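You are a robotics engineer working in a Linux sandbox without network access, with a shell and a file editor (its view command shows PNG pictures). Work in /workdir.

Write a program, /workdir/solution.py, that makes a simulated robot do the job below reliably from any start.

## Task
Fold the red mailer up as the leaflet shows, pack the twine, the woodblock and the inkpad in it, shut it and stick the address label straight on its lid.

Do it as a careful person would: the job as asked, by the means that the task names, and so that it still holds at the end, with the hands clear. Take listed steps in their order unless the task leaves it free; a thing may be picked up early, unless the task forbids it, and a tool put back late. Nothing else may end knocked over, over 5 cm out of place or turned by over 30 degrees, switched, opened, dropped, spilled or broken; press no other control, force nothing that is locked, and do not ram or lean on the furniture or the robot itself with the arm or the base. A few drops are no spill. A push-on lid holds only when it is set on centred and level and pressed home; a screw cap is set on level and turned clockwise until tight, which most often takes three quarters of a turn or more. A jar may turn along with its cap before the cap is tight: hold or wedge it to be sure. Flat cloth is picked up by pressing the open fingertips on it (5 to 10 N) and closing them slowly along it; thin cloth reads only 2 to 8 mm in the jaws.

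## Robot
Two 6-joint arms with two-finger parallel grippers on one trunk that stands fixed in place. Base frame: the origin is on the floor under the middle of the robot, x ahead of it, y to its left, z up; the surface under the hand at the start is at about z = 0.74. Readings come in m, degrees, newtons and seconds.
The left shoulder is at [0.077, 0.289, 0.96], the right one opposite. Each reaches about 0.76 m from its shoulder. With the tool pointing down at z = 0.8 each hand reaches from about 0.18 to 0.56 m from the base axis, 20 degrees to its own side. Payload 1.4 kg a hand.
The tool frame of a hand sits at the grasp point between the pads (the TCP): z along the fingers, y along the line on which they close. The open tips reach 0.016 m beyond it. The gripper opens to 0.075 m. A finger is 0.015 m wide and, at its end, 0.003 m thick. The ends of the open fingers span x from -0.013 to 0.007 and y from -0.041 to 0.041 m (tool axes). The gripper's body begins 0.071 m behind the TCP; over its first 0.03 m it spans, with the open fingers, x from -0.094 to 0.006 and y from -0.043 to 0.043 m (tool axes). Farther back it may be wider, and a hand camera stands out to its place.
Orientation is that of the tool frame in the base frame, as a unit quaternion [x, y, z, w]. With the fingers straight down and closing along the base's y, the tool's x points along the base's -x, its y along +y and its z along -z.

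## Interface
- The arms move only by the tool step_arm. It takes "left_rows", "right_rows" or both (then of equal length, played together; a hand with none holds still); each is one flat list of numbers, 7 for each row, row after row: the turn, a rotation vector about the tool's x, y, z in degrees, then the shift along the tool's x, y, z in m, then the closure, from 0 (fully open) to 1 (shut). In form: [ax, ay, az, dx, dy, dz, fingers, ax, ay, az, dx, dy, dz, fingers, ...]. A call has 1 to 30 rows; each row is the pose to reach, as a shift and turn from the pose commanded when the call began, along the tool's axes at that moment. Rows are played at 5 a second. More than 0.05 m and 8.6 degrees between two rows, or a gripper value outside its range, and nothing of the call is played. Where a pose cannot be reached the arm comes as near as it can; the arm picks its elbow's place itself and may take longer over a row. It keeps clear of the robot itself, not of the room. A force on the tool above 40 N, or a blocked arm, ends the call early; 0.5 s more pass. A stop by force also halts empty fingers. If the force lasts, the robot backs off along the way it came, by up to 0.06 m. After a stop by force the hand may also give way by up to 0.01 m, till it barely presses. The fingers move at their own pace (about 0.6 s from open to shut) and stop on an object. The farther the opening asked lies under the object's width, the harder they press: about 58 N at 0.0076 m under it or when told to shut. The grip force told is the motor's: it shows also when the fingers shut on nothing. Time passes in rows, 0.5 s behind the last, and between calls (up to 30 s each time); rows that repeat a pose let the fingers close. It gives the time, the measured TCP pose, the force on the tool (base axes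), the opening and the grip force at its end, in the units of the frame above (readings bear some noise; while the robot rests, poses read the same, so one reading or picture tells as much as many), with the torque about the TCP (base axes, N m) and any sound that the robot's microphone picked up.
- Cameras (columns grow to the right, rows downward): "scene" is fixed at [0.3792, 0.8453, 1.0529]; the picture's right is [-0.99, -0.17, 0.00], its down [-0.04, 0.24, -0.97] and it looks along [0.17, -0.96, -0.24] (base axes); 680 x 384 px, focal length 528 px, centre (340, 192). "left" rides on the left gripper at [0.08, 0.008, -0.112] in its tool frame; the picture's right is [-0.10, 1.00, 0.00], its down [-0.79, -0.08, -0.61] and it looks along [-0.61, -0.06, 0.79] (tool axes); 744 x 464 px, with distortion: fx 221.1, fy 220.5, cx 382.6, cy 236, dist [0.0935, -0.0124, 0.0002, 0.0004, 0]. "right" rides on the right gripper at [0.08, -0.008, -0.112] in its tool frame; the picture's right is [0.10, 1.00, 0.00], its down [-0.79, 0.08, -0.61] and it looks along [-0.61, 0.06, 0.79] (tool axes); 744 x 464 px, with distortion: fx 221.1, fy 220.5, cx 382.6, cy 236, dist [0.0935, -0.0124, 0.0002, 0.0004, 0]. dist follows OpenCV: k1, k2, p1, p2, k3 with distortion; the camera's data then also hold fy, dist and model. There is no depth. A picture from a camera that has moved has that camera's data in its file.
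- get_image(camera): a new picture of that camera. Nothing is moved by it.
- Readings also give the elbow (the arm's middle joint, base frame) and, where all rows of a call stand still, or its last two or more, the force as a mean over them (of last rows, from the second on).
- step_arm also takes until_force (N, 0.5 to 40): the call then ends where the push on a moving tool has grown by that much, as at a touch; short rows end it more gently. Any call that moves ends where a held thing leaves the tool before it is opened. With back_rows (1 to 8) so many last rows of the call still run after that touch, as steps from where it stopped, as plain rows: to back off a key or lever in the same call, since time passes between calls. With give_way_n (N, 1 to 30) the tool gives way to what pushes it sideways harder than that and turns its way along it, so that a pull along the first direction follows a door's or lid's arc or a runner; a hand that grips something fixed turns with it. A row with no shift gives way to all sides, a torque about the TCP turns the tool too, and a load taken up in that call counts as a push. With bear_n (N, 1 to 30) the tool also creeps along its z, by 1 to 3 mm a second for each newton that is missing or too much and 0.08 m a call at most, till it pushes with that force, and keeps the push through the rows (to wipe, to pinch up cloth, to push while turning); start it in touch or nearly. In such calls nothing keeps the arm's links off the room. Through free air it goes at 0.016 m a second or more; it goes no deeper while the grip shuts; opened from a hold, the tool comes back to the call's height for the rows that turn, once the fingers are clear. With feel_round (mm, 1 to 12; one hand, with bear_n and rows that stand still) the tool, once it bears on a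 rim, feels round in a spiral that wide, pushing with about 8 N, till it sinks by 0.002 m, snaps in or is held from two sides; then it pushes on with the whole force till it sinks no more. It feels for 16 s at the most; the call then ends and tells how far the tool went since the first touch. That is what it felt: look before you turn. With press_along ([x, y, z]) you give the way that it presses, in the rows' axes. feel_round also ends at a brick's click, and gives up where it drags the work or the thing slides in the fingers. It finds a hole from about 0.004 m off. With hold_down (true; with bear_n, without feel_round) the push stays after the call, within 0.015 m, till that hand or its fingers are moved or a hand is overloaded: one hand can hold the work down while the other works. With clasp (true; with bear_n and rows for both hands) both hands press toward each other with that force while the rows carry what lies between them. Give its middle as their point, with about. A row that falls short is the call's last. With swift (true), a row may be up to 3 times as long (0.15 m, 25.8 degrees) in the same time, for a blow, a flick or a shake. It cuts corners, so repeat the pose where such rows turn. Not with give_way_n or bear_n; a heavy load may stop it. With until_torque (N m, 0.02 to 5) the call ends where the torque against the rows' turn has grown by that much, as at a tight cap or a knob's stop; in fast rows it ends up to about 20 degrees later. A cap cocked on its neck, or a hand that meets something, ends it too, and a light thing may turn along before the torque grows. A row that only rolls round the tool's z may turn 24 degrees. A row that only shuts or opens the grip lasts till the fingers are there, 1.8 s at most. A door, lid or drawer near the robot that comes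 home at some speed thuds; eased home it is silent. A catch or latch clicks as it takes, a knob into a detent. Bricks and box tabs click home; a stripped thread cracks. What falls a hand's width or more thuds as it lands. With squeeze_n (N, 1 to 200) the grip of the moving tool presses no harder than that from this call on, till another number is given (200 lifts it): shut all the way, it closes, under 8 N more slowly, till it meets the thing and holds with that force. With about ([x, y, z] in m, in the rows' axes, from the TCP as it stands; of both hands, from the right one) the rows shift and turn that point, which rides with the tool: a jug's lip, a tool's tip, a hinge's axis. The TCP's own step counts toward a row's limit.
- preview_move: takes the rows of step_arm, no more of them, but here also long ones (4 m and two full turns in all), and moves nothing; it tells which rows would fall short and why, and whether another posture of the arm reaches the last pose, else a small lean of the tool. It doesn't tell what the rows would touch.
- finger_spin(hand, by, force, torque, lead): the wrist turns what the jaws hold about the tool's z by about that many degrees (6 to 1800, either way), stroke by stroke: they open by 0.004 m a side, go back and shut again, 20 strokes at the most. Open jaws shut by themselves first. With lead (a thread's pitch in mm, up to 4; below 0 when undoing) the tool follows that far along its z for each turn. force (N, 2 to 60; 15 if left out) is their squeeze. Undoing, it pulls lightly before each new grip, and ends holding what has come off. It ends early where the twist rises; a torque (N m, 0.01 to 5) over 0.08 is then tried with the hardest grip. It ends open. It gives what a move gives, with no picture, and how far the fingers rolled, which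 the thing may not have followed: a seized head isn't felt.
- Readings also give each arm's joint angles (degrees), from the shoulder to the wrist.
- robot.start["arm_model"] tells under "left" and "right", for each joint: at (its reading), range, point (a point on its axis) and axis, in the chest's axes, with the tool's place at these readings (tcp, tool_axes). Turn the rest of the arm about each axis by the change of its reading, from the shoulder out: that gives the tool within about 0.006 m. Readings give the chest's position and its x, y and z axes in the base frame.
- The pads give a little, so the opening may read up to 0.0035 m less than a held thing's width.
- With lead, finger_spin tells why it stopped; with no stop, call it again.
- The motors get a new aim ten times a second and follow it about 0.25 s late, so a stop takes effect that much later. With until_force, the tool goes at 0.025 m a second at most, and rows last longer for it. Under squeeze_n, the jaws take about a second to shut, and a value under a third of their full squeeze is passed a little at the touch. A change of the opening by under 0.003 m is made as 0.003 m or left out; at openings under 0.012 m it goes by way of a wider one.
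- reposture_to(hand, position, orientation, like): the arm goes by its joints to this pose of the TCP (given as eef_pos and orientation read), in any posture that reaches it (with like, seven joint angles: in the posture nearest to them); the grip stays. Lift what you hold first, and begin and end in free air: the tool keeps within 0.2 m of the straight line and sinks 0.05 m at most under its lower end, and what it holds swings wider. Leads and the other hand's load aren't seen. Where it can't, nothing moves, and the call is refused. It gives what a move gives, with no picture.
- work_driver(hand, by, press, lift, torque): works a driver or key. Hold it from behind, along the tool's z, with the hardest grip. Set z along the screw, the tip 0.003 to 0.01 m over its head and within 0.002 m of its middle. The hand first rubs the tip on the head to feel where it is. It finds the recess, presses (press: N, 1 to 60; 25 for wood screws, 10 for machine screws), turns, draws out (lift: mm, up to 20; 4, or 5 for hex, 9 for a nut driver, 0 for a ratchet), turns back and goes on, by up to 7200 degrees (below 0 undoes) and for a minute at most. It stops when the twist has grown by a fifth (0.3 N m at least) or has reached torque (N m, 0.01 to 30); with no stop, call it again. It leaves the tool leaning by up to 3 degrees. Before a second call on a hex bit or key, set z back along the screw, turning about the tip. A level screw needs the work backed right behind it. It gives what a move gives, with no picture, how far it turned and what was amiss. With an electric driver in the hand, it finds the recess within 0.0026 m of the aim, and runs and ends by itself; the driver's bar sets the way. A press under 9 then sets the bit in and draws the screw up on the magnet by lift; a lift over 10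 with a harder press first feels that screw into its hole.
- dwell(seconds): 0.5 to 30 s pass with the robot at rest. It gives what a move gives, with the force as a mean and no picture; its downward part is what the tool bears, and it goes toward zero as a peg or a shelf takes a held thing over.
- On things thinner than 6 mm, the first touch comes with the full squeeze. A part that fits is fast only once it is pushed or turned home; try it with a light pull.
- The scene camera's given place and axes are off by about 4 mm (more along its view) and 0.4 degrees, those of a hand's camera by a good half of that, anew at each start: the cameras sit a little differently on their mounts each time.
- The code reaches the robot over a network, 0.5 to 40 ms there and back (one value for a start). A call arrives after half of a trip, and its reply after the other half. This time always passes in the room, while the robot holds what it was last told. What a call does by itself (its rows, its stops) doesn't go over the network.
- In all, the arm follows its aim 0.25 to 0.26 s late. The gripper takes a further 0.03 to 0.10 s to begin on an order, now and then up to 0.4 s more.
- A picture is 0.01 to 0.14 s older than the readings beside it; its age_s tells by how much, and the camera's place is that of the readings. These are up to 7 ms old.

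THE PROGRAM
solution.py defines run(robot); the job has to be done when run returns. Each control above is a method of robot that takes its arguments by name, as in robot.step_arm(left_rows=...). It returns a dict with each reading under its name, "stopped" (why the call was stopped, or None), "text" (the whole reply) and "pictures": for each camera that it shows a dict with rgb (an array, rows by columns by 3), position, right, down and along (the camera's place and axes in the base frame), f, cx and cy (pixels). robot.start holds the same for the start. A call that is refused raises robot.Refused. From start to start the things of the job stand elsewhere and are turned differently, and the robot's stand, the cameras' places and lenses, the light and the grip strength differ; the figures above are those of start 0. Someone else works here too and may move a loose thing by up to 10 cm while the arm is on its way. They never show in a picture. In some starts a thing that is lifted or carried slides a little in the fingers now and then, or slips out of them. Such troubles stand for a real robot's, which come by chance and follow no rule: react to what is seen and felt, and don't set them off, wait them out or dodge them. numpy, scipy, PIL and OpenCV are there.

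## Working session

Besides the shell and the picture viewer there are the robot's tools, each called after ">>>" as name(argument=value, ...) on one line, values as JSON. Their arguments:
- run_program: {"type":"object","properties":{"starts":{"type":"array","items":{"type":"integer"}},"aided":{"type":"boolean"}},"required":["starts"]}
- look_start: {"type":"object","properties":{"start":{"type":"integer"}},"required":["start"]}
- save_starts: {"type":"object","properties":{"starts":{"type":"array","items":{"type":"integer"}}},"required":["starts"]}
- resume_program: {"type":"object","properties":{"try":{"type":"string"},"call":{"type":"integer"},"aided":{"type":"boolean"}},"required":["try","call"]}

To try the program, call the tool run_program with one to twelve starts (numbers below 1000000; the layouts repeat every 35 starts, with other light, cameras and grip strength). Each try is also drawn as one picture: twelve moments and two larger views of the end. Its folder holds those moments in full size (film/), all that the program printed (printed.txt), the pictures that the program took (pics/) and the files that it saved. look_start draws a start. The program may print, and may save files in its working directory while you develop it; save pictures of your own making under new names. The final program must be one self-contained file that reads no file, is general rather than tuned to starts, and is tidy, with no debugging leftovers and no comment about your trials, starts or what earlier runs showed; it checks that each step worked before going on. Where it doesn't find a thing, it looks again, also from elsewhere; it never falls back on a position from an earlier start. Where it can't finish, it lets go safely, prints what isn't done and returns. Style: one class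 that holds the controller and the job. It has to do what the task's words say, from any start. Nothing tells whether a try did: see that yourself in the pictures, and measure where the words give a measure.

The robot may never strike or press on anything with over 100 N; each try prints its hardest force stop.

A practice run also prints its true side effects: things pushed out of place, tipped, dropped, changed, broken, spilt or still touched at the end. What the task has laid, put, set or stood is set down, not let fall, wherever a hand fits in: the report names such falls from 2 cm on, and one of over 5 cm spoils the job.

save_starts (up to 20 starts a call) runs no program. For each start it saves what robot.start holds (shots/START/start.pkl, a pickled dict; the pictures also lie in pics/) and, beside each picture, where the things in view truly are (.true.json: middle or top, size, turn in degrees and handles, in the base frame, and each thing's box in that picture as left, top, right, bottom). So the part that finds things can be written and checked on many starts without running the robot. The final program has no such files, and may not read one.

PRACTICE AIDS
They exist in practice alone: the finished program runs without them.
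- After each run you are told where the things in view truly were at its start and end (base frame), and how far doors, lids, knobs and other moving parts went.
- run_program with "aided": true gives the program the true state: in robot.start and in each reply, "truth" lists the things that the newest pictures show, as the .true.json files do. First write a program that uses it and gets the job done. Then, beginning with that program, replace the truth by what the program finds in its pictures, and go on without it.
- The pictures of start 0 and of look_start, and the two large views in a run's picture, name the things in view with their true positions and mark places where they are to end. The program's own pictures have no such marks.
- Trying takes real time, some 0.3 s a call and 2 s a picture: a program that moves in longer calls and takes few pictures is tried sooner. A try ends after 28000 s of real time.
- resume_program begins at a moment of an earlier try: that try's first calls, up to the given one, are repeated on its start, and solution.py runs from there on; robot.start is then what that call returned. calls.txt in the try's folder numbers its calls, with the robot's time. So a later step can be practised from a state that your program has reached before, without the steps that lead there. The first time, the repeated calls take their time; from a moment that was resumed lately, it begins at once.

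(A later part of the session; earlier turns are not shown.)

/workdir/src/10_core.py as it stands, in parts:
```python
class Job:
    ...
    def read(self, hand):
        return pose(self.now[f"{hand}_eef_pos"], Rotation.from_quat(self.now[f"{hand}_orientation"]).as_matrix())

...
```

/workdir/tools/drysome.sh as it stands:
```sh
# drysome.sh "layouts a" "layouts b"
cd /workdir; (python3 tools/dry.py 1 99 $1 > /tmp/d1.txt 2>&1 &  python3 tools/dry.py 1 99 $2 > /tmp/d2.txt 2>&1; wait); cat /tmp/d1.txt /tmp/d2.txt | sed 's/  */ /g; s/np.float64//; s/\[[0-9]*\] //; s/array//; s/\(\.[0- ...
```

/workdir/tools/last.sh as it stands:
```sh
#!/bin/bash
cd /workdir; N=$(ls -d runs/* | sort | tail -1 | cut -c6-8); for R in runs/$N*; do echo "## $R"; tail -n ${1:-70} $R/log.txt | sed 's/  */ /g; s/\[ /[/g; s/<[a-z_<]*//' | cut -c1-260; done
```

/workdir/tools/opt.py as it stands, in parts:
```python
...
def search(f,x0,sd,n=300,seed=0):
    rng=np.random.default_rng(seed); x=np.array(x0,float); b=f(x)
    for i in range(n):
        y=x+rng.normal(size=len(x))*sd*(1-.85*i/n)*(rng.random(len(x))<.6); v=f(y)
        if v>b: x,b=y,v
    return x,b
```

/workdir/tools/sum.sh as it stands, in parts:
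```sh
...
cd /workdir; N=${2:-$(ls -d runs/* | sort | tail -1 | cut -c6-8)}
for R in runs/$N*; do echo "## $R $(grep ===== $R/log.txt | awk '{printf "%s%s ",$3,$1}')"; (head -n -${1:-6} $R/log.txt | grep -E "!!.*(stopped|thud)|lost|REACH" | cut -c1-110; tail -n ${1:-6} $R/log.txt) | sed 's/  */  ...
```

```bash
cd /workdir && sed -n '/def on_label/,$p' src/50_shut.py; for s in 16 17 21 22 23 24 26; do echo "## $s"; grep -E "!!|lost|drag " runs/073_start$s/log.txt | sed 's/  */ /g' | cut -c1-110; tail -n 2 runs/073_start$s/log.txt | sed 's/  */ /g'| cut -c1-200; done
```

```text
    def on_label(self, label, grip, y, z, gap=0.0):
        """Fingers that come in over the label's free end: y is how far the lower tip is past it (mm), z its height."""
        heading, lean, tilt = grip
        sign = 1 if heading == 0 else -1
        return self.at([0, y - 40, z], heading, lean, sign * tilt, label) @ pose([0, sign * gap / 2, 0])

    def label_spot(self, box):
        return box @ pose([0.018, 0, 0.0585])

    def plan_label(self):
        """The grip for the label, how far the feeder must move to allow it, and the mailer's place for laying it on."""
        label, here = placed(self.things["label"], TABLE + FEEDER), place_of(self.box())
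        places = np.array([here] + [(x, 0, yaw) for yaw in (-95, -80, -65, -50) for x in (0.44, 0.47)])
        shoves = np.array([0, 0.06] if map_value(self.map["low"], apply(label, [0, 0.105, 0])) > 0.08 else [0])
        cost = np.add.outer(0.008 * (shoves > 0), 0.006 * (places != here).any(1) + 0.00002 * np.abs(places - here)[:, 2])
        best = -np.inf, None
        for grip in product((0, 180), range(-60, 41, 10), (45, 38, 30)):
            taking = np.min([self.ease(RIGHT, [self.on_label(label, grip, y + 1000 * far, z) for far in shoves], 0.03,
                                       ("feeder", "arm")) for y, z in ((8, -3), (-12, 5), (12, 35))], axis=0)
            laying = [min(0.002 * self.margin(RIGHT, tip), block_gap(arm_balls(RIGHT, tip, 0), *TRUNK).min())
                      for tip in (self.on_label(self.label_spot(placed(place)), grip, 0, 6) for place in places)]
            merit = np.minimum.outer(taking, laying).clip(None, 0.024) - cost - 0.0003 * (45 - grip[2]) - 0.00012 * abs(grip[1])
            if merit.max() > best[0]:
                i, k = np.unravel_index(merit.argmax(), merit.shape)
                best = merit.max(), (grip, shoves[i], places[k])
        self.note('label plan', (round(best[0], 3), *best[1][:2], best[1][2][2].round()))  # dev
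        return best[1]

    def shove_feeder(self, far):
        """Push the feeder along the label's length, with the open fingers astride the label."""
        label, way = placed(self.things["label"], TABLE + FEEDER), np.sign(far)
        along, touch = way * label[:3, 1], self.at([0, 38 - 66 * way, -16], 90, 8 * way, 0, label)
        before = pose(-0.012 * along) @ touch
        self.go(RIGHT, raised(before, 0.03), OPEN)
        self.settle(RIGHT, raised(before, 0.03))
        self.move(RIGHT, before, self.pushing(RIGHT, pose((abs(far) + 0.035) * along) @ touch, 12 * along), None, speed=0.04)
        self.note('shoved', 1000 * (inv(label) @ self.tip(RIGHT))[:3, 3], self.now['right_contact_force'])  # dev
        self.things["label"] = place_of(pose((self.tip(RIGHT) - touch)[:3, 3] @ along * along) @ label)
        self.move(RIGHT, *[pose(height * UP - 0.01 * along) @ self.tip(RIGHT) for height in (0, 0.05)], speed=0.08)

    def take_label(self, grip):
        """Pinch the label's free end and peel it off the feeder. Gives the fingertips' pose on the label.

        The label is too thin to show in the fingers' gap, but they press harder on it than on each other."""
        self.fingers(RIGHT, 0)
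        self.wait(0.5)
        empty = 1.14 * self.now["right_grip_force"]
        for depth in (4, 4, 7, 7, 2, 4):
            place = self.things["label"]
            self.go(RIGHT, self.on_label(placed(place, TABLE + FEEDER), grip, -16, 14), 0.03)
            likeness, found = find_thing(self.view(RIGHT), "label", place, 0.012)
            self.seen("label", likeness, found)  # dev
            if likeness < 0.55 or abs(wrap(found[2] - place[2])) > 10:
                self.locate("label")
                continue
            label = placed(found, TABLE + FEEDER)
            before, under = (self.on_label(label, grip, y, -7, 0.03) for y in (-13, depth))
            self.move(RIGHT, before, speed=0.06)
            self.settle(RIGHT, before)
            self.move(RIGHT, under @ inv(before) @ self.aim(RIGHT), speed=0.05)
            self.settle(RIGHT, under)
            trim = self.aim(RIGHT) @ inv(under)
            self.move(RIGHT, *[(trim @ self.on_label(label, grip, depth + y, z, gap), gap)
                               for y, z, gap in ((4, 2, 0.03), (5, 5, 0.015), (7, 8, 0))], None, None, None, speed=0.04)
            self.say('pinched', hands=[RIGHT])  # dev
            pinched = inv(label) @ self.tip(RIGHT)
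            self.note('pinch', 1000 * pinched[:3, 3], '%.0f' % empty)  # dev
            self.move(RIGHT, *[self.on_label(label, grip, y, z) for y, z in ((14, 15), (16, 35), (10, 60), (-5, 105))],
                      speed=0.04)
            self.say('peeled', hands=[RIGHT])  # dev
            if self.now["right_grip_force"] > empty:
                return pinched
        raise Trouble("the label would not come off its feeder")

    def lay_label(self, grip, pinched):
        """Set the label's far end on the lid, let the rest roll down, and pin it there while the fingers leave it."""
        free = 0.058 + norm(pinched[1:3, 3] + [0.018, 0])

        def laying(back, up):
            return self.label_spot(self.box()) @ pose([pinched[0, 3], 0.04 - back * free, up * free],
                                                      rot("x", 42 - grip[2]) @ pinched[:3, :3])

        self.move(RIGHT, *self.route(RIGHT, raised(laying(0.59, 1), 0.034), 0, load=(0.04, 0.05)))
        self.recheck()
        self.move(RIGHT, laying(0.59, 1), speed=0.1)
        self.settle(RIGHT, laying(0.59, 1))
        trim = self.aim(RIGHT) @ inv(self.tip(RIGHT))
        self.move(RIGHT, *[trim @ laying(*station) for station in ((0.62, 0.72), (0.76, 0.5), (0.88, 0.27), (0.94, 0.12))],
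                  None, speed=0.04)
        self.say('laid', hands=[RIGHT])  # dev
        self.recheck()
        opened = self.aim(RIGHT) @ pose([0, 0.005 if grip[0] == 0 else -0.005, 0])
        away = [pose(self.way(shift)) @ opened for shift in ((0, -0.05, 0), (0, -0.055, 0.04))]
        self.press(LEFT, self.dabs([(0, 0.016)], away)[0], 7)
        self.say('pinned', hands=HANDS)  # dev
        self.move(RIGHT, (opened, 0.016), None, None, *away, speed=0.05)
        self.lift(LEFT)
        self.recheck()
        self.park(RIGHT)

    def dabs(self, points, shun=()):
        """Poses of the left fingertips on points of the label that leave most room, also to poses of the right hand."""
        points = apply(self.label_spot(self.box()), np.c_[points, np.zeros(len(points))])
        turns = np.array([hand_axes(heading, lean, tilt) for heading in range(-150, 31, 30)
                          for lean in (-15, 5, 25) for tilt in (-30, -15, 0, 15, 30)])
        ease = np.min([self.ease(LEFT, [pose(point, R) for R in turns], 0, PANELS)
                       for point in (*points, points[0] + 0.025 * UP)], axis=0)
        for tip in shun:
            balls = np.array([arm_balls(LEFT, pose(points[0], R), 0) for R in turns])
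            ease = np.minimum(ease, ball_gap(balls, arm_balls(RIGHT, tip, 0.016)).min(1))
        self.note('dabs', '%.3f' % ease.max())  # dev
        return [pose(point, turns[np.argmax(ease.clip(None, 0.03) - 0.02 * turns[:, 2, 2])]) for point in points]

    def stick_label(self):
        self.mirror = 1
        self.park(LEFT)
        self.locate("label")
        home = placed(self.things["label"])
        for _ in range(3):
            grip, shove, place = self.plan_label()
            if not shove:
                break
            self.shove_feeder(shove)
            self.locate("label")
        shoved = (inv(home) @ placed(self.things["label"]))[1, 3]
        for _ in range(4):
            if abs(wrap(place_of(self.box())[2] - place[2])) > 5:
                self.slide([blend(self.box(), placed(place, TABLE + CARD / 2), t) for t in np.linspace(0.2, 1, 5)],
                           [(x, y, 60) for x in (-85, 85) for y in (-35, 0, 35)])
        self.park(LEFT)
        self.lay_label(grip, self.take_label(grip))
        dabs = self.dabs([(x, y) for y in (0.03, 0.01, -0.01, -0.028) for x in (-0.015, 0.015)])
        self.go(LEFT, raised(dabs[0], 0.025))
        for dab in dabs:
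            self.move(LEFT, raised(dab, 0.013), raised(dab, 0.004), self.pushing(LEFT, dab, -4 * UP), None,
                      raised(dab, 0.013))
        self.say('dabbed')  # dev
        self.lift(LEFT)
        view = self.watch(LEFT, self.label_spot(self.box())[:3, 3], 0.1)
        self.recheck()
        likeness, place = find_thing(view, "stuck label", self.box()[:3, 3], 0.06, TABLE + 0.06, True)
        self.seen("label", likeness, place)  # dev
        if shoved > 0.015:
            self.shove_feeder(-shoved)
        if likeness < 0.6 or abs(wrap(place[2] - place_of(self.box())[2], 180)) > 8:
            raise Trouble("the label does not lie straight on the lid")
## 16
 !![380] heard: click, click seat<fold_side<fold_ri
 !![479] heard: click, click seat<fold_left<chain<e
[758] END real 1605: front 89 back 91 lid 91 tuck 88 Lfe 90 Louter 90 Ltop 80 Linner 99 Lwing 103 Rfe 90 Router 90 Rtop 82 Rinner 98 Rwing 102 
 rel twi [22 24 12] -167 t0 woo [-29 -2 12] 90 t0 ink [24 -28 12] -92 t0 add [19 -0 59] 0 t2
## 17
 !![467] heard: click, click seat<fold_left<chain<e
 !![473] heard: click, click seat<fold_left<chain<e
[764] END real 1618: front 89 lid 92 tuck 88 Lbe 90 Louter 90 Ltop 78 Linner 101 Lwing 103 Router 90 Rtop 77 Rinner 102 Rwing 102 
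 rel twi [21 24 12] -7 t0 woo [-30 -4 12] -91 t0 ink [24 -23 12] -90 t0 add [21 0 59] -1 t2
## 21
 !![453] heard: click, click seat<fold_side<fold_le
 !![499] heard: click, click seat<fold_left<chain<e
[816] END real 1676: front 89 back 91 lid 92 tuck 88 Louter 90 Ltop 80 Linner 99 Lwing 103 Router 90 Rtop 77 Rinner 102 Rwing 102 
 rel twi [19 27 12] -74 t0 woo [-32 -7 12] -89 t0 ink [23 -26 12] -91 t0 add [17 2 59] 0 t2
## 22
 !![363] heard: click, click seat<fold_side<fold_ri
 !![434] heard: click, click seat<fold_side<fold_le
[729] END real 1586: front 89 lid 92 tuck 88 Louter 90 Ltop 81 Router 90 Rtop 82 Rinner 97 Rwing 102 
 rel twi [18 26 12] 114 t0 woo [-30 -2 12] 91 t0 ink [23 -24 12] 91 t0 add [22 -1 59] 0 t2
## 23
[74] lost: |l [-16 -273 53] F[-0 0 1] g75.1/0
 !![430] heard: click, click seat<fold_side<fold_ri
 !![500] heard: click, click seat<fold_left<chain<e
[823] END real 1676: front 89 back 91 lid 92 tuck 88 Louter 90 Ltop 81 Linner 98 Lwing 103 Router 90 Rtop 81 Rinner 98 Rwing 102 
 rel twi [20 26 12] 99 t0 woo [-31 -0 12] 90 t0 ink [23 -24 12] -91 t0 add [17 2 59] 0 t2
## 24
 !![473] heard: click, click seat<fold_left<chain<e
 !![481] heard: click, click seat<fold_left<chain<e
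[778] END real 1552: front 89 lid 92 Louter 90 Ltop 82 Linner 97 Router 90 Rtop 82 Rinner 98 Rwing 102 
 rel twi [20 23 12] -16 t0 woo [-29 -3 12] 90 t0 ink [24 -31 12] -89 t0 add [22 2 59] 0 t2
## 26
[136] drag twine 0 0.018
[145] drag grip: |l [-298 -70 16] F[1 1 4] g20.2/2
[153] drag twine 0 0.019
[161] drag grip: |l [-303 -67 16] F[0 1 4] g19.8/2
 !![447] heard: click, click seat<fold_side<fold_ri
 !![516] heard: click, click seat<fold_side<fold_le
[830] END real 1686: front 89 lid 92 tuck 88 Louter 90 Ltop 83 Linner 96 Lwing 103 Router 90 Rtop 81 Rinner 98 Rwing 102 
 rel twi [19 27 12] 171 t0 woo [-30 -1 12] 89 t0 ink [23 -25 12] -3 t0 add [22 4 59] 0 t2
```

```bash
cd /workdir && for s in 073_start21 073_start17 073_start24 073_start22 073_start16; do echo "## $s"; grep -E "squeezed|stroked|click|holding|r246" runs/$s/log.txt | sed 's/  */ /g; s/\[ /[/g; s/|box [^]]*\]//; s/[LR][fb]e [0-9]* //g; s/<[a-z_<]*//' | cut -c1-110; done; sed -n '/^PANELS/,/^}/p' src/00_head.py | head -40; grep -n "def say" -A22 src/80_dev.py
```

```text
## 073_start21
[382] r246: back 84 Rtop 85 Rinner 68 |r [73 4 24] F[1 -0 4] g28.8/1
[383] squeezed: Rtop 69 Rinner 111 |r [82 5 23] F[-1 1 6] g8.6/33
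[384] stroked: |r [83 4 19] F[2 -12 29] g8.6/33
[389] holding: |r [82 1 21] F[-2 4 5] g8.4/59
[451] r246: Ltop 88 Linner 66 |l [-77 5 25] F[1 0 3] g27.2/1
[452] squeezed: Ltop 69 Linner 111  |l [-85 7 24] F[1 -0 8] g9.0/13
 !![453] heard: click, click seat
[453] stroked: Ltop 81 Linner 99 |l [-85 8 17] F[-2 -6 16] g9.2/14
[456] holding: |l [-86 -3 19] F[2 4 8] g8.6/58
[458] squeezed: |r [86 1 19] F[1 -1 6] g8.8/23
[460] stroked: Rtop 72 Rinner 109 |r [87 2 14] F[3 -9 25] g9.0/24
[466] squeezed: Rtop 75 Rinner 105 |r [85 -0 18] F[2 -1 5] g8.9/23
[467] stroked: |r [86 1 14] F[2 -8 24] g9.0/24
[473] squeezed: |r [85 -0 20] F[1 -1 4] g9.1/12
[475] stroked: Rtop 79 Rinner 102 |r [86 2 11] F[2 -7 15] g8.7/33
[481] squeezed: Rtop 76 Rinner 104 |r [86 -1 18] F[-1 0 3] g9.1/12
[483] stroked: |r [86 1 11] F[3 -7 20] g8.7/33
[490] squeezed: |r [85 -1 18] F[-1 1 5] g9.1/12
[491] stroked: Rtop 79 Rinner 102 |r [85 1 11] F[3 -5 15] g9.2/13
[497] squeezed: |r [85 -1 18] F[2 -3 6] g9.2/13
 !![499] heard: click, click seat
[499] stroked: Rtop 80 |r [86 1 12] F[3 -5 19] g8.7/40
## 073_start17
[383] r246: back 84 Rtop 87 Rinner 68 |r [76 5 24] F[0 -2 3] g27.1/1
[384] squeezed: Rtop 69 Rinner 111 |r [84 5 24] F[1 -3 7] g8.6/37
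[386] stroked: front 91 |r [85 5 21] F[3 -10 29] g8.6/37
[394] holding: |r [85 -1 19] F[-1 1 4] g8.6/26
[455] r246: Ltop 86 Linner 66 |l [-75 5 25] F[-0 1 4] g28.1/1
[457] squeezed: Ltop 68 Linner 112  |l [-83 5 25] F[0 -1 10] g8.6/36
[458] stroked: |l [-84 4 20] F[-3 -12 29] g8.6/36
[462] holding: |l [-85 -2 17] F[2 3 4] g8.3/52
[464] squeezed: |r [86 -1 19] F[1 -1 1] g8.9/18
[465] stroked: Rtop 78 Rinner 102  |r [87 0 14] F[3 -8 23] g8.9/19
 !![467] heard: click, click seat
[471] squeezed: |l [-85 -1 19] F[0 -0 1] g8.9/14
[472] stroked: Ltop 80 Linner 101 |l [-86 -0 14] F[-2 -7 18] g9.2/15
 !![473] heard: click, click seat
## 073_start24
[395] r246: Rtop 99 Rinner 54 |r [75 5 24] F[-2 2 4] g27.3/1
[396] squeezed: back 86 Rtop 75 Rinner 106 |r [84 4 23] F[3 -3 5] g8.8/37
[398] stroked: |r [87 6 20] F[0 -1 17] g8.8/37
[402] holding: Rtop 78 Rinner 102 |r [86 -2 19] F[-2 3 9] g8.6/57
[464] r246: Ltop 98 Linner 52 |l [-75 6 26] F[0 -1 5] g27.5/2
[466] squeezed: Ltop 70 Linner 104 |l [-82 6 26] F[-3 -5 12] g11.7/33
[467] stroked: Linner 109 |l [-85 5 20] F[-4 -12 29] g9.7/20
[470] holding: Ltop 73 Linner 107 |l [-84 1 19] F[0 -1 7] g8.4/57
[472] squeezed: Rtop 80 |r [86 -0 19] F[3 -2 3] g9.2/12
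 !![473] heard: click, click seat
[473] stroked: Rinner 100 |r [88 2 13] F[2 -6 19] g9.2/13
[480] squeezed: Ltop 75 Linner 105 |l [-84 1 20] F[-0 -0 4] g9.0/13
 !![481] heard: click, click seat
[481] stroked: Ltop 82 Linner 98 |l [-85 1 16] F[-3 -7 19] g9.2/13
## 073_start22
[361] r246: Rtop 99 Rinner 55 |r [75 4 24] F[-0 -1 4] g27.1/2
[362] squeezed: Rtop 71 Rinner 109 |r [83 5 23] F[1 -5 9] g8.8/22
 !![363] heard: click, click seat
[363] stroked: Rtop 82 Rinner 99 |r [84 6 17] F[1 -8 23] g9.2/24
[368] holding: |r [84 -2 19] F[0 2 6] g8.6/54
[429] r246: Ltop 99 Linner 51 |l [-75 5 25] F[-0 1 4] g27.7/1
[431] squeezed: Ltop 73 Linner 107 |l [-85 6 25] F[1 -0 9] g8.6/38
[432] stroked: |l [-85 5 21] F[-3 -12 28] g8.6/37
 !![434] heard: click, click seat
[435] holding: Ltop 81 Linner 100 |l [-85 -2 19] F[-1 -2 6] g8.6/54
## 073_start16
[376] r246: back 85 Rtop 93 Rinner 60 |r [76 5 25] F[-0 0 5] g27.7/1
[378] squeezed: Rtop 70 Rinner 110 |r [85 5 25] F[1 -3 9] g9.0/14
 !![380] heard: click, click seat
[380] stroked: back 87 Rtop 82 Rinner 98 |r [85 7 16] F[3 -8 22] g9.0/18
[384] holding: |r [86 -3 20] F[-1 2 10] g8.6/53
[445] r246: Ltop 99 Linner 51 |l [-75 5 27] F[0 -1 5] g28.1/2
[447] squeezed: Ltop 69 Linner 111 |l [-83 5 26] F[-2 -4 11] g8.6/31
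[448] stroked: Ltop 73 Linner 107 |l [-86 5 21] F[-2 -11 29] g9.0/32
[452] holding: Ltop 70 Linner 110 |l [-85 -3 19] F[0 -1 4] g8.6/54
[454] squeezed: Ltop 73 Linner 107 |l [-85 -0 20] F[1 -0 5] g8.6/34
[455] stroked: |l [-85 -1 17] F[-3 -11 27] g8.6/34
[462] squeezed: Ltop 77 Linner 103 |l [-85 -2 19] F[-0 1 1] g9.0/34
[463] stroked: |l [-86 -2 16] F[-3 -12 22] g9.0/34
[470] squeezed: |l [-84 -1 20] F[-1 -3 4] g9.0/34
[471] stroked: Ltop 79 Linner 102 |l [-86 -1 17] F[-3 -12 25] g9.0/33
[478] squeezed: |l [-84 -1 19] F[-2 -4 0] g9.0/33
 !![479] heard: click, click seat
[479] stroked: |l [-86 -1 16] F[-2 -8 23] g9.0/33
53:    def say(self,tag,hands=()):
54-        ang=self.true_angles(); m=self.T.get('red mailer')
55-        new={n:a for n,a in ang.items() if abs(a-SHOWN.get(n,0))>1.4}; SHOWN.update(new)
56-        hs=''.join(' |%s %s F%s g%.1f/%.0f'%(h[0],1000*(inv(self.box())@self.tip(h))[:3,3],np.array(self.now[h+'_contact_force'])@self.box()[:3,:3],1000*self.now[h+'_finger_gap'],self.now[h+'_grip_force']) for h in hands)
57-        b=m and np.array([1000*m['centre'][0],1000*m['centre'][1],m['yaw'],m['tilt']]); nb=m and (self.lastb is None or abs(b-self.lastb).max()>2.5)
58-        if nb: self.lastb=b
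59-        self.note(tag+':',' '.join('%s %.0f'%(SHORT[n],a) for n,a in new.items()),'|box %s'%b if nb else '',hs)
60-    def legs(self,h,st,sp):
61-        T=[x[0] if isinstance(x,tuple) else x for x in st]; T=[arm_angles(h,self.as_read(h,t)) for t in T if t is not None]
62-        if T and min(e[1] for e in T)<1: self.note('REACH',h,*min(T,key=lambda e:e[1]),where())
63-        return super().legs(h,st,sp)
64-    def save(self,tag):
65-        d={k:v for k,v in self.__dict__.items() if k not in('robot','now')}
66-        self.now=self.robot.dwell(seconds=0.5)
67-        pickle.dump((self.now['time_s'],d),open(f'ck_{tag}.pkl','wb'))
68-    def load(self):
69-        t=self.now['time_s']; tt,d=min(pickle.loads(zlib.decompress(base64.b64decode(SAVED))),key=lambda e:abs(e[0]-t))
70-        self.__dict__.update(d)
71-    def chain(self,stop=99):
72-        for i,(name,step) in enumerate(self.steps()):
73-            if self.stage<=i<stop:
74-                self.note('=====',i,name,'real %.0f'%(time.time()-T0)); step(); self.stage=i+1; self.save('%02d'%(i+1))
75-        if stop==99: self.clear_hands(); self.note('DONE')
```

```bash
cd /workdir && python3 - <<'E'
import glob,re
rows=[]
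for f in sorted(glob.glob('runs/0[5-7]*/log.txt')):
    L=open(f).read().split('\n')
    for i,l in enumerate(L):
        if 'stroked:' in l:
            m=re.search(r'\|([lr]) \[\s*(-?\d+)\s+(-?\d+)\s+(-?\d+)\] F\[\s*(-?\d+)\s+(-?\d+)\s+(-?\d+)\] g([\d.]+)/(\d+)',l)
            if not m: continue
            j=i-1
            while 'squeezed' not in L[j] and j>i-3: j-=1
            m0=re.search(r'\|([lr]) \[\s*(-?\d+)\s+(-?\d+)\s+(-?\d+)\].* g([\d.]+)/(\d+)',L[j])
            if not m0: continue
            c='S' if 'click' in L[i-1] else 'H' if 'click' in L[i+1] else 'Q' if 'click' in L[j-1] and 'stroked' not in L[j-2] else '-'
            rows.append((int(m0[6]),int(m[9]),int(m[7]),int(m0[4])-int(m[4]),c,f[5:-8],m[1],int(m[5])*(1 if m[1]=='r' else -1),'first' if 'r246' in L[j-1] else ''))
for lo,hi in((0,16),(16,21),(21,27),(27,34),(34,60)):
    R=[r for r in rows if lo<=r[0]<hi]
    for first in('first',''):
        print(lo,hi,first,' '.join('%s%d/%d'%(r[4],r[2],r[3]) for r in R if r[8]==first))
E
```

```text
0 16 first S23/5 S18/4 S19/7 S19/6 S16/6 S16/4 S16/7 S19/6 S16/7 S19/7 S21/6 S22/9 S16/7 S16/4
0 16  -11/-6 -6/-2 -9/-13 -7/-11 -7/-13 H16/7 -15/6 -17/8 -15/6 -16/9 -17/5 S18/5 S26/5 -22/6 S17/6 S15/7 S20/6 S14/6 S21/5 S19/6 S19/7 S23/4 S20/7 S20/6 H18/5 S16/7 S20/5 -15/9 -20/7 -15/7 S19/6 S19/6 S19/4 S21/6 -17/7 -17/8
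16 21 first S14/8 S24/5 S26/7 S24/6 S24/6 S23/5 S20/7 S22/6
16 21  -10/7 S22/5 S21/4 S24/6 H23/5 S28/4 -25/4
21 27 first S25/4 S26/4 -20/3 S26/5 S27/4 S27/5 -28/6 S23/6
21 27  -25/4 -25/4 -25/5 -24/4
27 34 first -28/4 S28/4 -27/3 -29/5 -29/5 -29/4 -29/6 -27/5
27 34  -33/7 -32/7 -30/7 H28/4 -26/4 -29/4 -29/4 -27/4 S23/3 -29/3 -30/4 -30/6 -30/4 -29/4
34 60 first -15/-2 -14/-1 S21/7 -25/3 -29/4 -28/4 -29/3 -24/3 -29/4 -28/4 -25/2 -27/2 -28/4 -29/4 -30/5 -27/3 -23/2 -29/6 -28/4 -30/7 S16/7 -29/3 -29/5 -20/3 H28/4 H27/4 -29/4 -17/3 S16/7 -28/5 -29/6 -28/3
34 60  -30/5 S30/4 -30/5 -31/4 -27/3 -22/3 -25/3 Q25/3
```

```bash
cd /workdir && ls runs/073_start4 runs/073_start4/film | head -50; grep -h "label plan\|dabs" runs/07[03]*/log.txt runs/068*/log.txt | sed 's/np.float64//g; s/  */ /g' | awk '{$1=""; printf "%s;", $0} END{print ""}'; sed -n '/def arm_balls/,/^def /p' src/0*.py; grep -n "BALLS" -A6 src/00_head.py | head -30
```

```text
runs/073_start4:
calls.txt
ck_01.pkl
ck_02.pkl
ck_03.pkl
ck_04.pkl
ck_05.pkl
ck_06.pkl
ck_07.pkl
ck_08.pkl
ck_09.pkl
ck_10.pkl
ck_11.pkl
ck_12.pkl
end_left.jpg
end_right.jpg
end_scene.jpg
film
film.png
log.txt
looks.pkl
map.jpg
pics
printed.txt
solution.py

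runs/073_start4/film:
00_0s.png
01_34s.png
02_87s.png
03_113s.png
04_131s.png
05_186s.png
06_294s.png
07_410s.png
08_492s.png
09_583s.png
10_729s.png
11_770s.png
 label plan ((0.008), (180, -10, 45), array([120, 0, -20]), (-94.0)); label plan ((0.02), (180, -30, 45), (0.0), (-95.0)); dabs -0.003; label plan ((0.024), (180, 0, 45), (0.0), (-93.0)); dabs 0.029; dabs 0.060; label plan ((0.018), (0, 0, 45), (0.0), (-65.0)); dabs 0.031; dabs 0.060; label plan ((0.023), (180, -10, 45), (0.0), (-93.0)); dabs 0.014; dabs 0.060; label plan ((0.017), (0, 0, 45), (0.0), (-65.0)); dabs 0.033; dabs 0.060; label plan ((0.022), (180, 0, 38), (0.0), (-95.0)); dabs 0.021; dabs 0.060; label plan ((0.023), (180, -10, 45), (0.0), (-93.0)); dabs 0.019; dabs 0.060; label plan ((-0.001), (180, -50, 30), (0.06), (-65.0)); label plan ((0.012), (180, 0, 30), (0.06), (-96.0)); label plan ((0.02), (180, 0, 30), (0.0), (-96.0)); dabs 0.018; EXC Trouble('the left hand is held up on its way') ['lay_label: self.press(LEFT, self.dabs([(0, 0.016)], away)[0], 7)', 'press: self.go(hand, raised(tip, 0.012))', 'go: raise Trouble(f"the {hand} hand is held up on its way")']; label plan ((0.01741819497225456), (0, 0, 0, 45), array([0, 0, -65])); label plan ((0.024), (0, 180, 0, 45), array([0, -0, -94])); label plan ((0.024), (0, 180, 0, 45), array([0, -0, -94])); label plan ((0.0216), (0, 180, -20, 45), array([0, 0, -91])); label plan ((0.017531300022063143), (0, 0, 0, 45), array([0, 0, -65])); label plan ((0.0195), (0, 180, 0, 30), array([0, -0, -90])); label plan ((0.017395559312680005), (0, 0, 0, 45), array([0, 0, -65])); label plan ((0.024), (0, 180, 0, 45), array([0, 0, -90]));
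def arm_balls(hand, tip, gap):
    """Balls that cover a hand with its fingertips at a pose, and its arm."""
    tool = tip @ pose(-TIP)
    points, axes, _ = arm_chain(hand, arm_angles(hand, tool)[0])
    balls = hand_balls(gap)
    out = SIDE[hand] * axes[4]
    wrist = [(*(points[4] + 0.06 * out), 0.038), (*((points[3] + points[4]) / 2 + 0.04 * out), 0.035)]
    arm = [(*(points[3] + t * (points[2] - points[3])), 0.042 + 0.018 * t ** 2) for t in np.linspace(0, 1, 6)]
    arm += [(*(points[2] + t * (points[1] - points[2])), 0.045) for t in (0.2, 0.4)]
    return np.r_[np.c_[apply(tool, balls[:, :3]), balls[:, 3]], wrist, arm]


def block_gap(balls, frame, half):
```

View /workdir/runs/073_start4/film/11_770s.png

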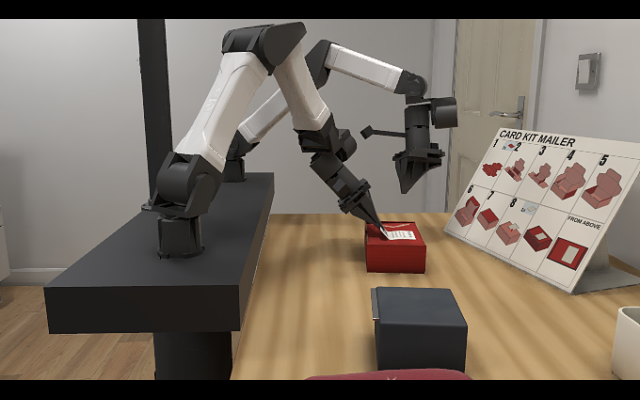

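```bash
cd /workdir && sed -n '/def hand_balls/,/^def /p' src/0*.py; grep -n "seated" src/*.py | cut -c1-150; cat exp/all.py; cat build.py; sed -n 1,52p src/80_dev.py | cut -c1-220
```

```text
def hand_balls(gap):
    """Balls (x, y, z, radius in tool axes) that cover fingers, gripper body and camera."""
    balls = [(x, side * (gap * 500 + r / 2), z, r) for side in (-1, 1) for x, z, r in
             ((0, 8, 7), (-5, -8, 11), (-5, -28, 13), (-24, -28, 13), (-6, -54, 17), (-30, -54, 17), (-55, -56, 16),
              (-80, -64, 16))]
    balls += [(x, y, -80, 17) for x in (-8, -32, -56, -80) for y in (-29, 0, 29)]
    balls += [(-44, 0, z, 32) for z in (-105, -135, -165, -195)] + [(-85, 0, -100, 20)]
    balls += [(x, 0, -122, 10) for x in (0, 20, 40, 60)] + [(85, 0, -120, 17)]
    return np.array(balls) / 1000


def arm_balls(hand, tip, gap):
src/10_core.py:8:        self.things, self.sites, self.seated = {}, {}, {}
src/20_survey.py:26:        return bool(self.seated) and (np.abs(local[:2]) < half).all()
src/25_goods.py:99:        height = 0.07 if self.seated and not self.in_mailer(self.things[name]) else 0.035
src/25_goods.py:105:            if self.seated:
src/27_site.py:112:        if not self.seated:
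src/30_fold.py:293:        if not self.seated:
src/30_fold.py:301:        self.seated = {holder: before, hand: self.clicks - before}
src/30_fold.py:312:            if self.clicks < 4 and self.seated[hand] < 2:
src/30_fold.py:315:                self.seated[hand] = self.clicks - self.seated[OTHER[hand]]
src/30_fold.py:316:        self.note('seated', self.seated)  # dev
def experiment(j):
    j.clicks=getattr(j,'clicks',0); j.chain()
#!/usr/bin/env python3
"""build.py exp/x.py [checkpoint.pkl ...]  -> dev solution.py ;  build.py final -> final solution.py"""
import sys,glob,pickle,base64,os,zlib
final=sys.argv[1]=='final'
fs=[f for f in sorted(glob.glob('/workdir/src/*.py')) if not os.path.basename(f).startswith('8' if final else '9')]
s=''.join(open(f).read() for f in fs)
if final: s=''.join(l for l in s.splitlines(True) if not l.rstrip().endswith('# dev'))
else:
    cks=[pickle.load(open(f,'rb')) for f in sys.argv[2:]]
    s+='\nSAVED=%r\n'%base64.b64encode(zlib.compress(pickle.dumps(cks)))+open(sys.argv[1]).read()
    for f,(t,_) in zip(sys.argv[2:],cks):
        L=[l.split() for l in open(os.path.dirname(f)+'/calls.txt')]
        print('resume',os.path.dirname(f),[l[0] for l in L if len(l)>3 and l[3]=='dwell' and abs(float(l[1])-t)<.16])
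compile(s,'s','exec'); open('/workdir/solution.py','w').write(s)
import pickle, base64, time, traceback, sys, io, zlib
np.set_printoptions(precision=0, suppress=True, linewidth=220, formatter={'float':lambda v:'%.0f'%v})
TRUE_NAME={'front':'front wall','back':'back wall','lid':'lid','tuck':'tuck flap'}
for _s in ('left','right'):
    TRUE_NAME.update({f'{_s} {a}':f'{_s} {b}' for a,b in {'front ear':'front ear','back ear':'back ear','outer':'outer wall','top':'wall top','inner':'inner wall','wing':'lid wing'}.items()})
SHORT={n:(n if ' ' not in n else n[0].upper()+n.split(' ',1)[1].replace('front ear','fe').replace('back ear','be')) for n in TRUE_NAME}
def draw_model(view, frames, sc=1):
    im=np.ascontiguousarray(view['rgb'].clip(0,255).astype(np.uint8)[:,:,::-1])
    if sc!=1: im=cv2.resize(im,None,fx=sc,fy=sc,interpolation=cv2.INTER_CUBIC)
    P=np.array([apply(frames[n],p) for n,p in zip(EDGE_PANEL,EDGE_POINT)])
    vis=first_hit(frames,view['pose'][:3,3],P)[1]>0.97
    for u in project(view,P[vis]):
        if np.isfinite(u).all() and abs(u).max()<3000: cv2.circle(im,tuple((((u+.5)*sc-.5)*16).astype(int)),12,(255,255,0),-1,cv2.LINE_AA,4)
    return im
def where(n=2): return '<'.join(f.name for f in traceback.extract_stack()[::-1] if f.name not in ('where','move','play','step_arm','call','look','recheck','<lambda>','fingers','go','legs','<dictcomp>'))[:22]
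class Tap:
    def __init__(s,robot,j): s.r=robot; s.j=j; s.start=robot.start; s.Refused=robot.Refused
    def __getattr__(s,name):
        def call(**k):
            o=getattr(s.r,name)(**k); j=s.j
            if name!='get_image': j.T={}
            j.T.update({t['name']:t for t in o.get('truth',[])}); j.TT.update(j.T)
            if name!='get_image':
                extra=[l for l in o['text'].split('\n') if not l.startswith(('left_','right_','chest','time_s')) and 'joints allow' not in l and 'so far' not in l and 'mean' not in l]
                if extra: print('   !![%.0f]'%o['time_s'],' / '.join(extra).replace('the commanded pose is now the measured one','').replace('approached as far as the arm can','').replace('(the readings are from after th
            return o
        return call
class Dev(Job):
    warn=False; n=0; stage=0; lastb=None
    def true_angles(self): return {n:self.T['red mailer '+t]['now'] for n,t in TRUE_NAME.items() if 'red mailer '+t in self.T}
    def note(self,*a): print('[%.0f]'%self.now['time_s'],*a)
    def seen(self,name,like,place):
        t=self.TT.get('address label' if name=='label' else name)
        e='' if not t else 'err %s %.0f z%.0f tilt%s'%(1000*(place[:2]-t['centre'][:2]),wrap(place[2]-t['yaw'],{'twine':1,'inkpad':90,'woodblock':180}.get(name,360)),1000*t['centre'][2],t['tilt'])
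        self.note(' seen',name,'%.2f'%like,1000*place[:2],e)
    def view(self,camera,picture=None):
        v=super().view(camera,picture); self.n+=1; v['n']=self.n
        VIEWS.append({k:a for k,a in v.items() if k not in('rgb','straight','robot')}|{'jpg':cv2.imencode('.jpg',v['rgb'][:,:,::-1].clip(0,255).astype(np.uint8),[1,95])[1],'t':self.now['time_s'],'T':dict(self.T)})
        return v
    def look(self,*c,scan=()):
        x0,c0=self.x.copy(),self.cov.copy()
        V=super().look(*c,scan=scan); m=self.T.get('red mailer'); A=self.true_angles(); e=self.angles()
        LOOKS.append(dict(n=[v['n'] for v in V],x0=x0,cov0=c0,x=self.x.copy(),scan=scan,T=dict(self.T),t=self.now['time_s'],where=where()))
        d=m and (place_of(self.box())-[*m['centre'][:2],m['yaw']])*[1000,1000,1]
        bad=' '.join('%s %.0f/%.0f'%(SHORT[n],e[n],a) for n,a in A.items() if abs(e[n]-a)>8 and 'top' not in n and 'inner' not in n or n in [s[0] for s in scan])
        if bad or m and (max(abs(d[:2]))>7 or abs(wrap(d[2]))>2): self.note(' look#%d'%V[0]['n'],where(),'err',d,bad)
        return V
    def show_map(self,V):
        O=np.array([sample(v['rgb'],project(v,MAP)) for v in V]); M=self.map
        im=np.take_along_axis(O,((O[...,0]-O[...,2])/(O.sum(-1)+30)*O[...,0]+.05*O[...,0]).argmax(0)[None,...,None],0)[0].clip(0,255).astype(np.uint8)[:,:,::-1].copy()
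        im[abs(M['edge'])<.003]=255,0,0; im[abs(M['low']-.005)<.003]=0,160,0; im[abs(M['tall']+.005)<.003]=255,0,255
        cv2.imwrite('map.jpg',im.transpose(1,0,2)[::-1,::-1])
```

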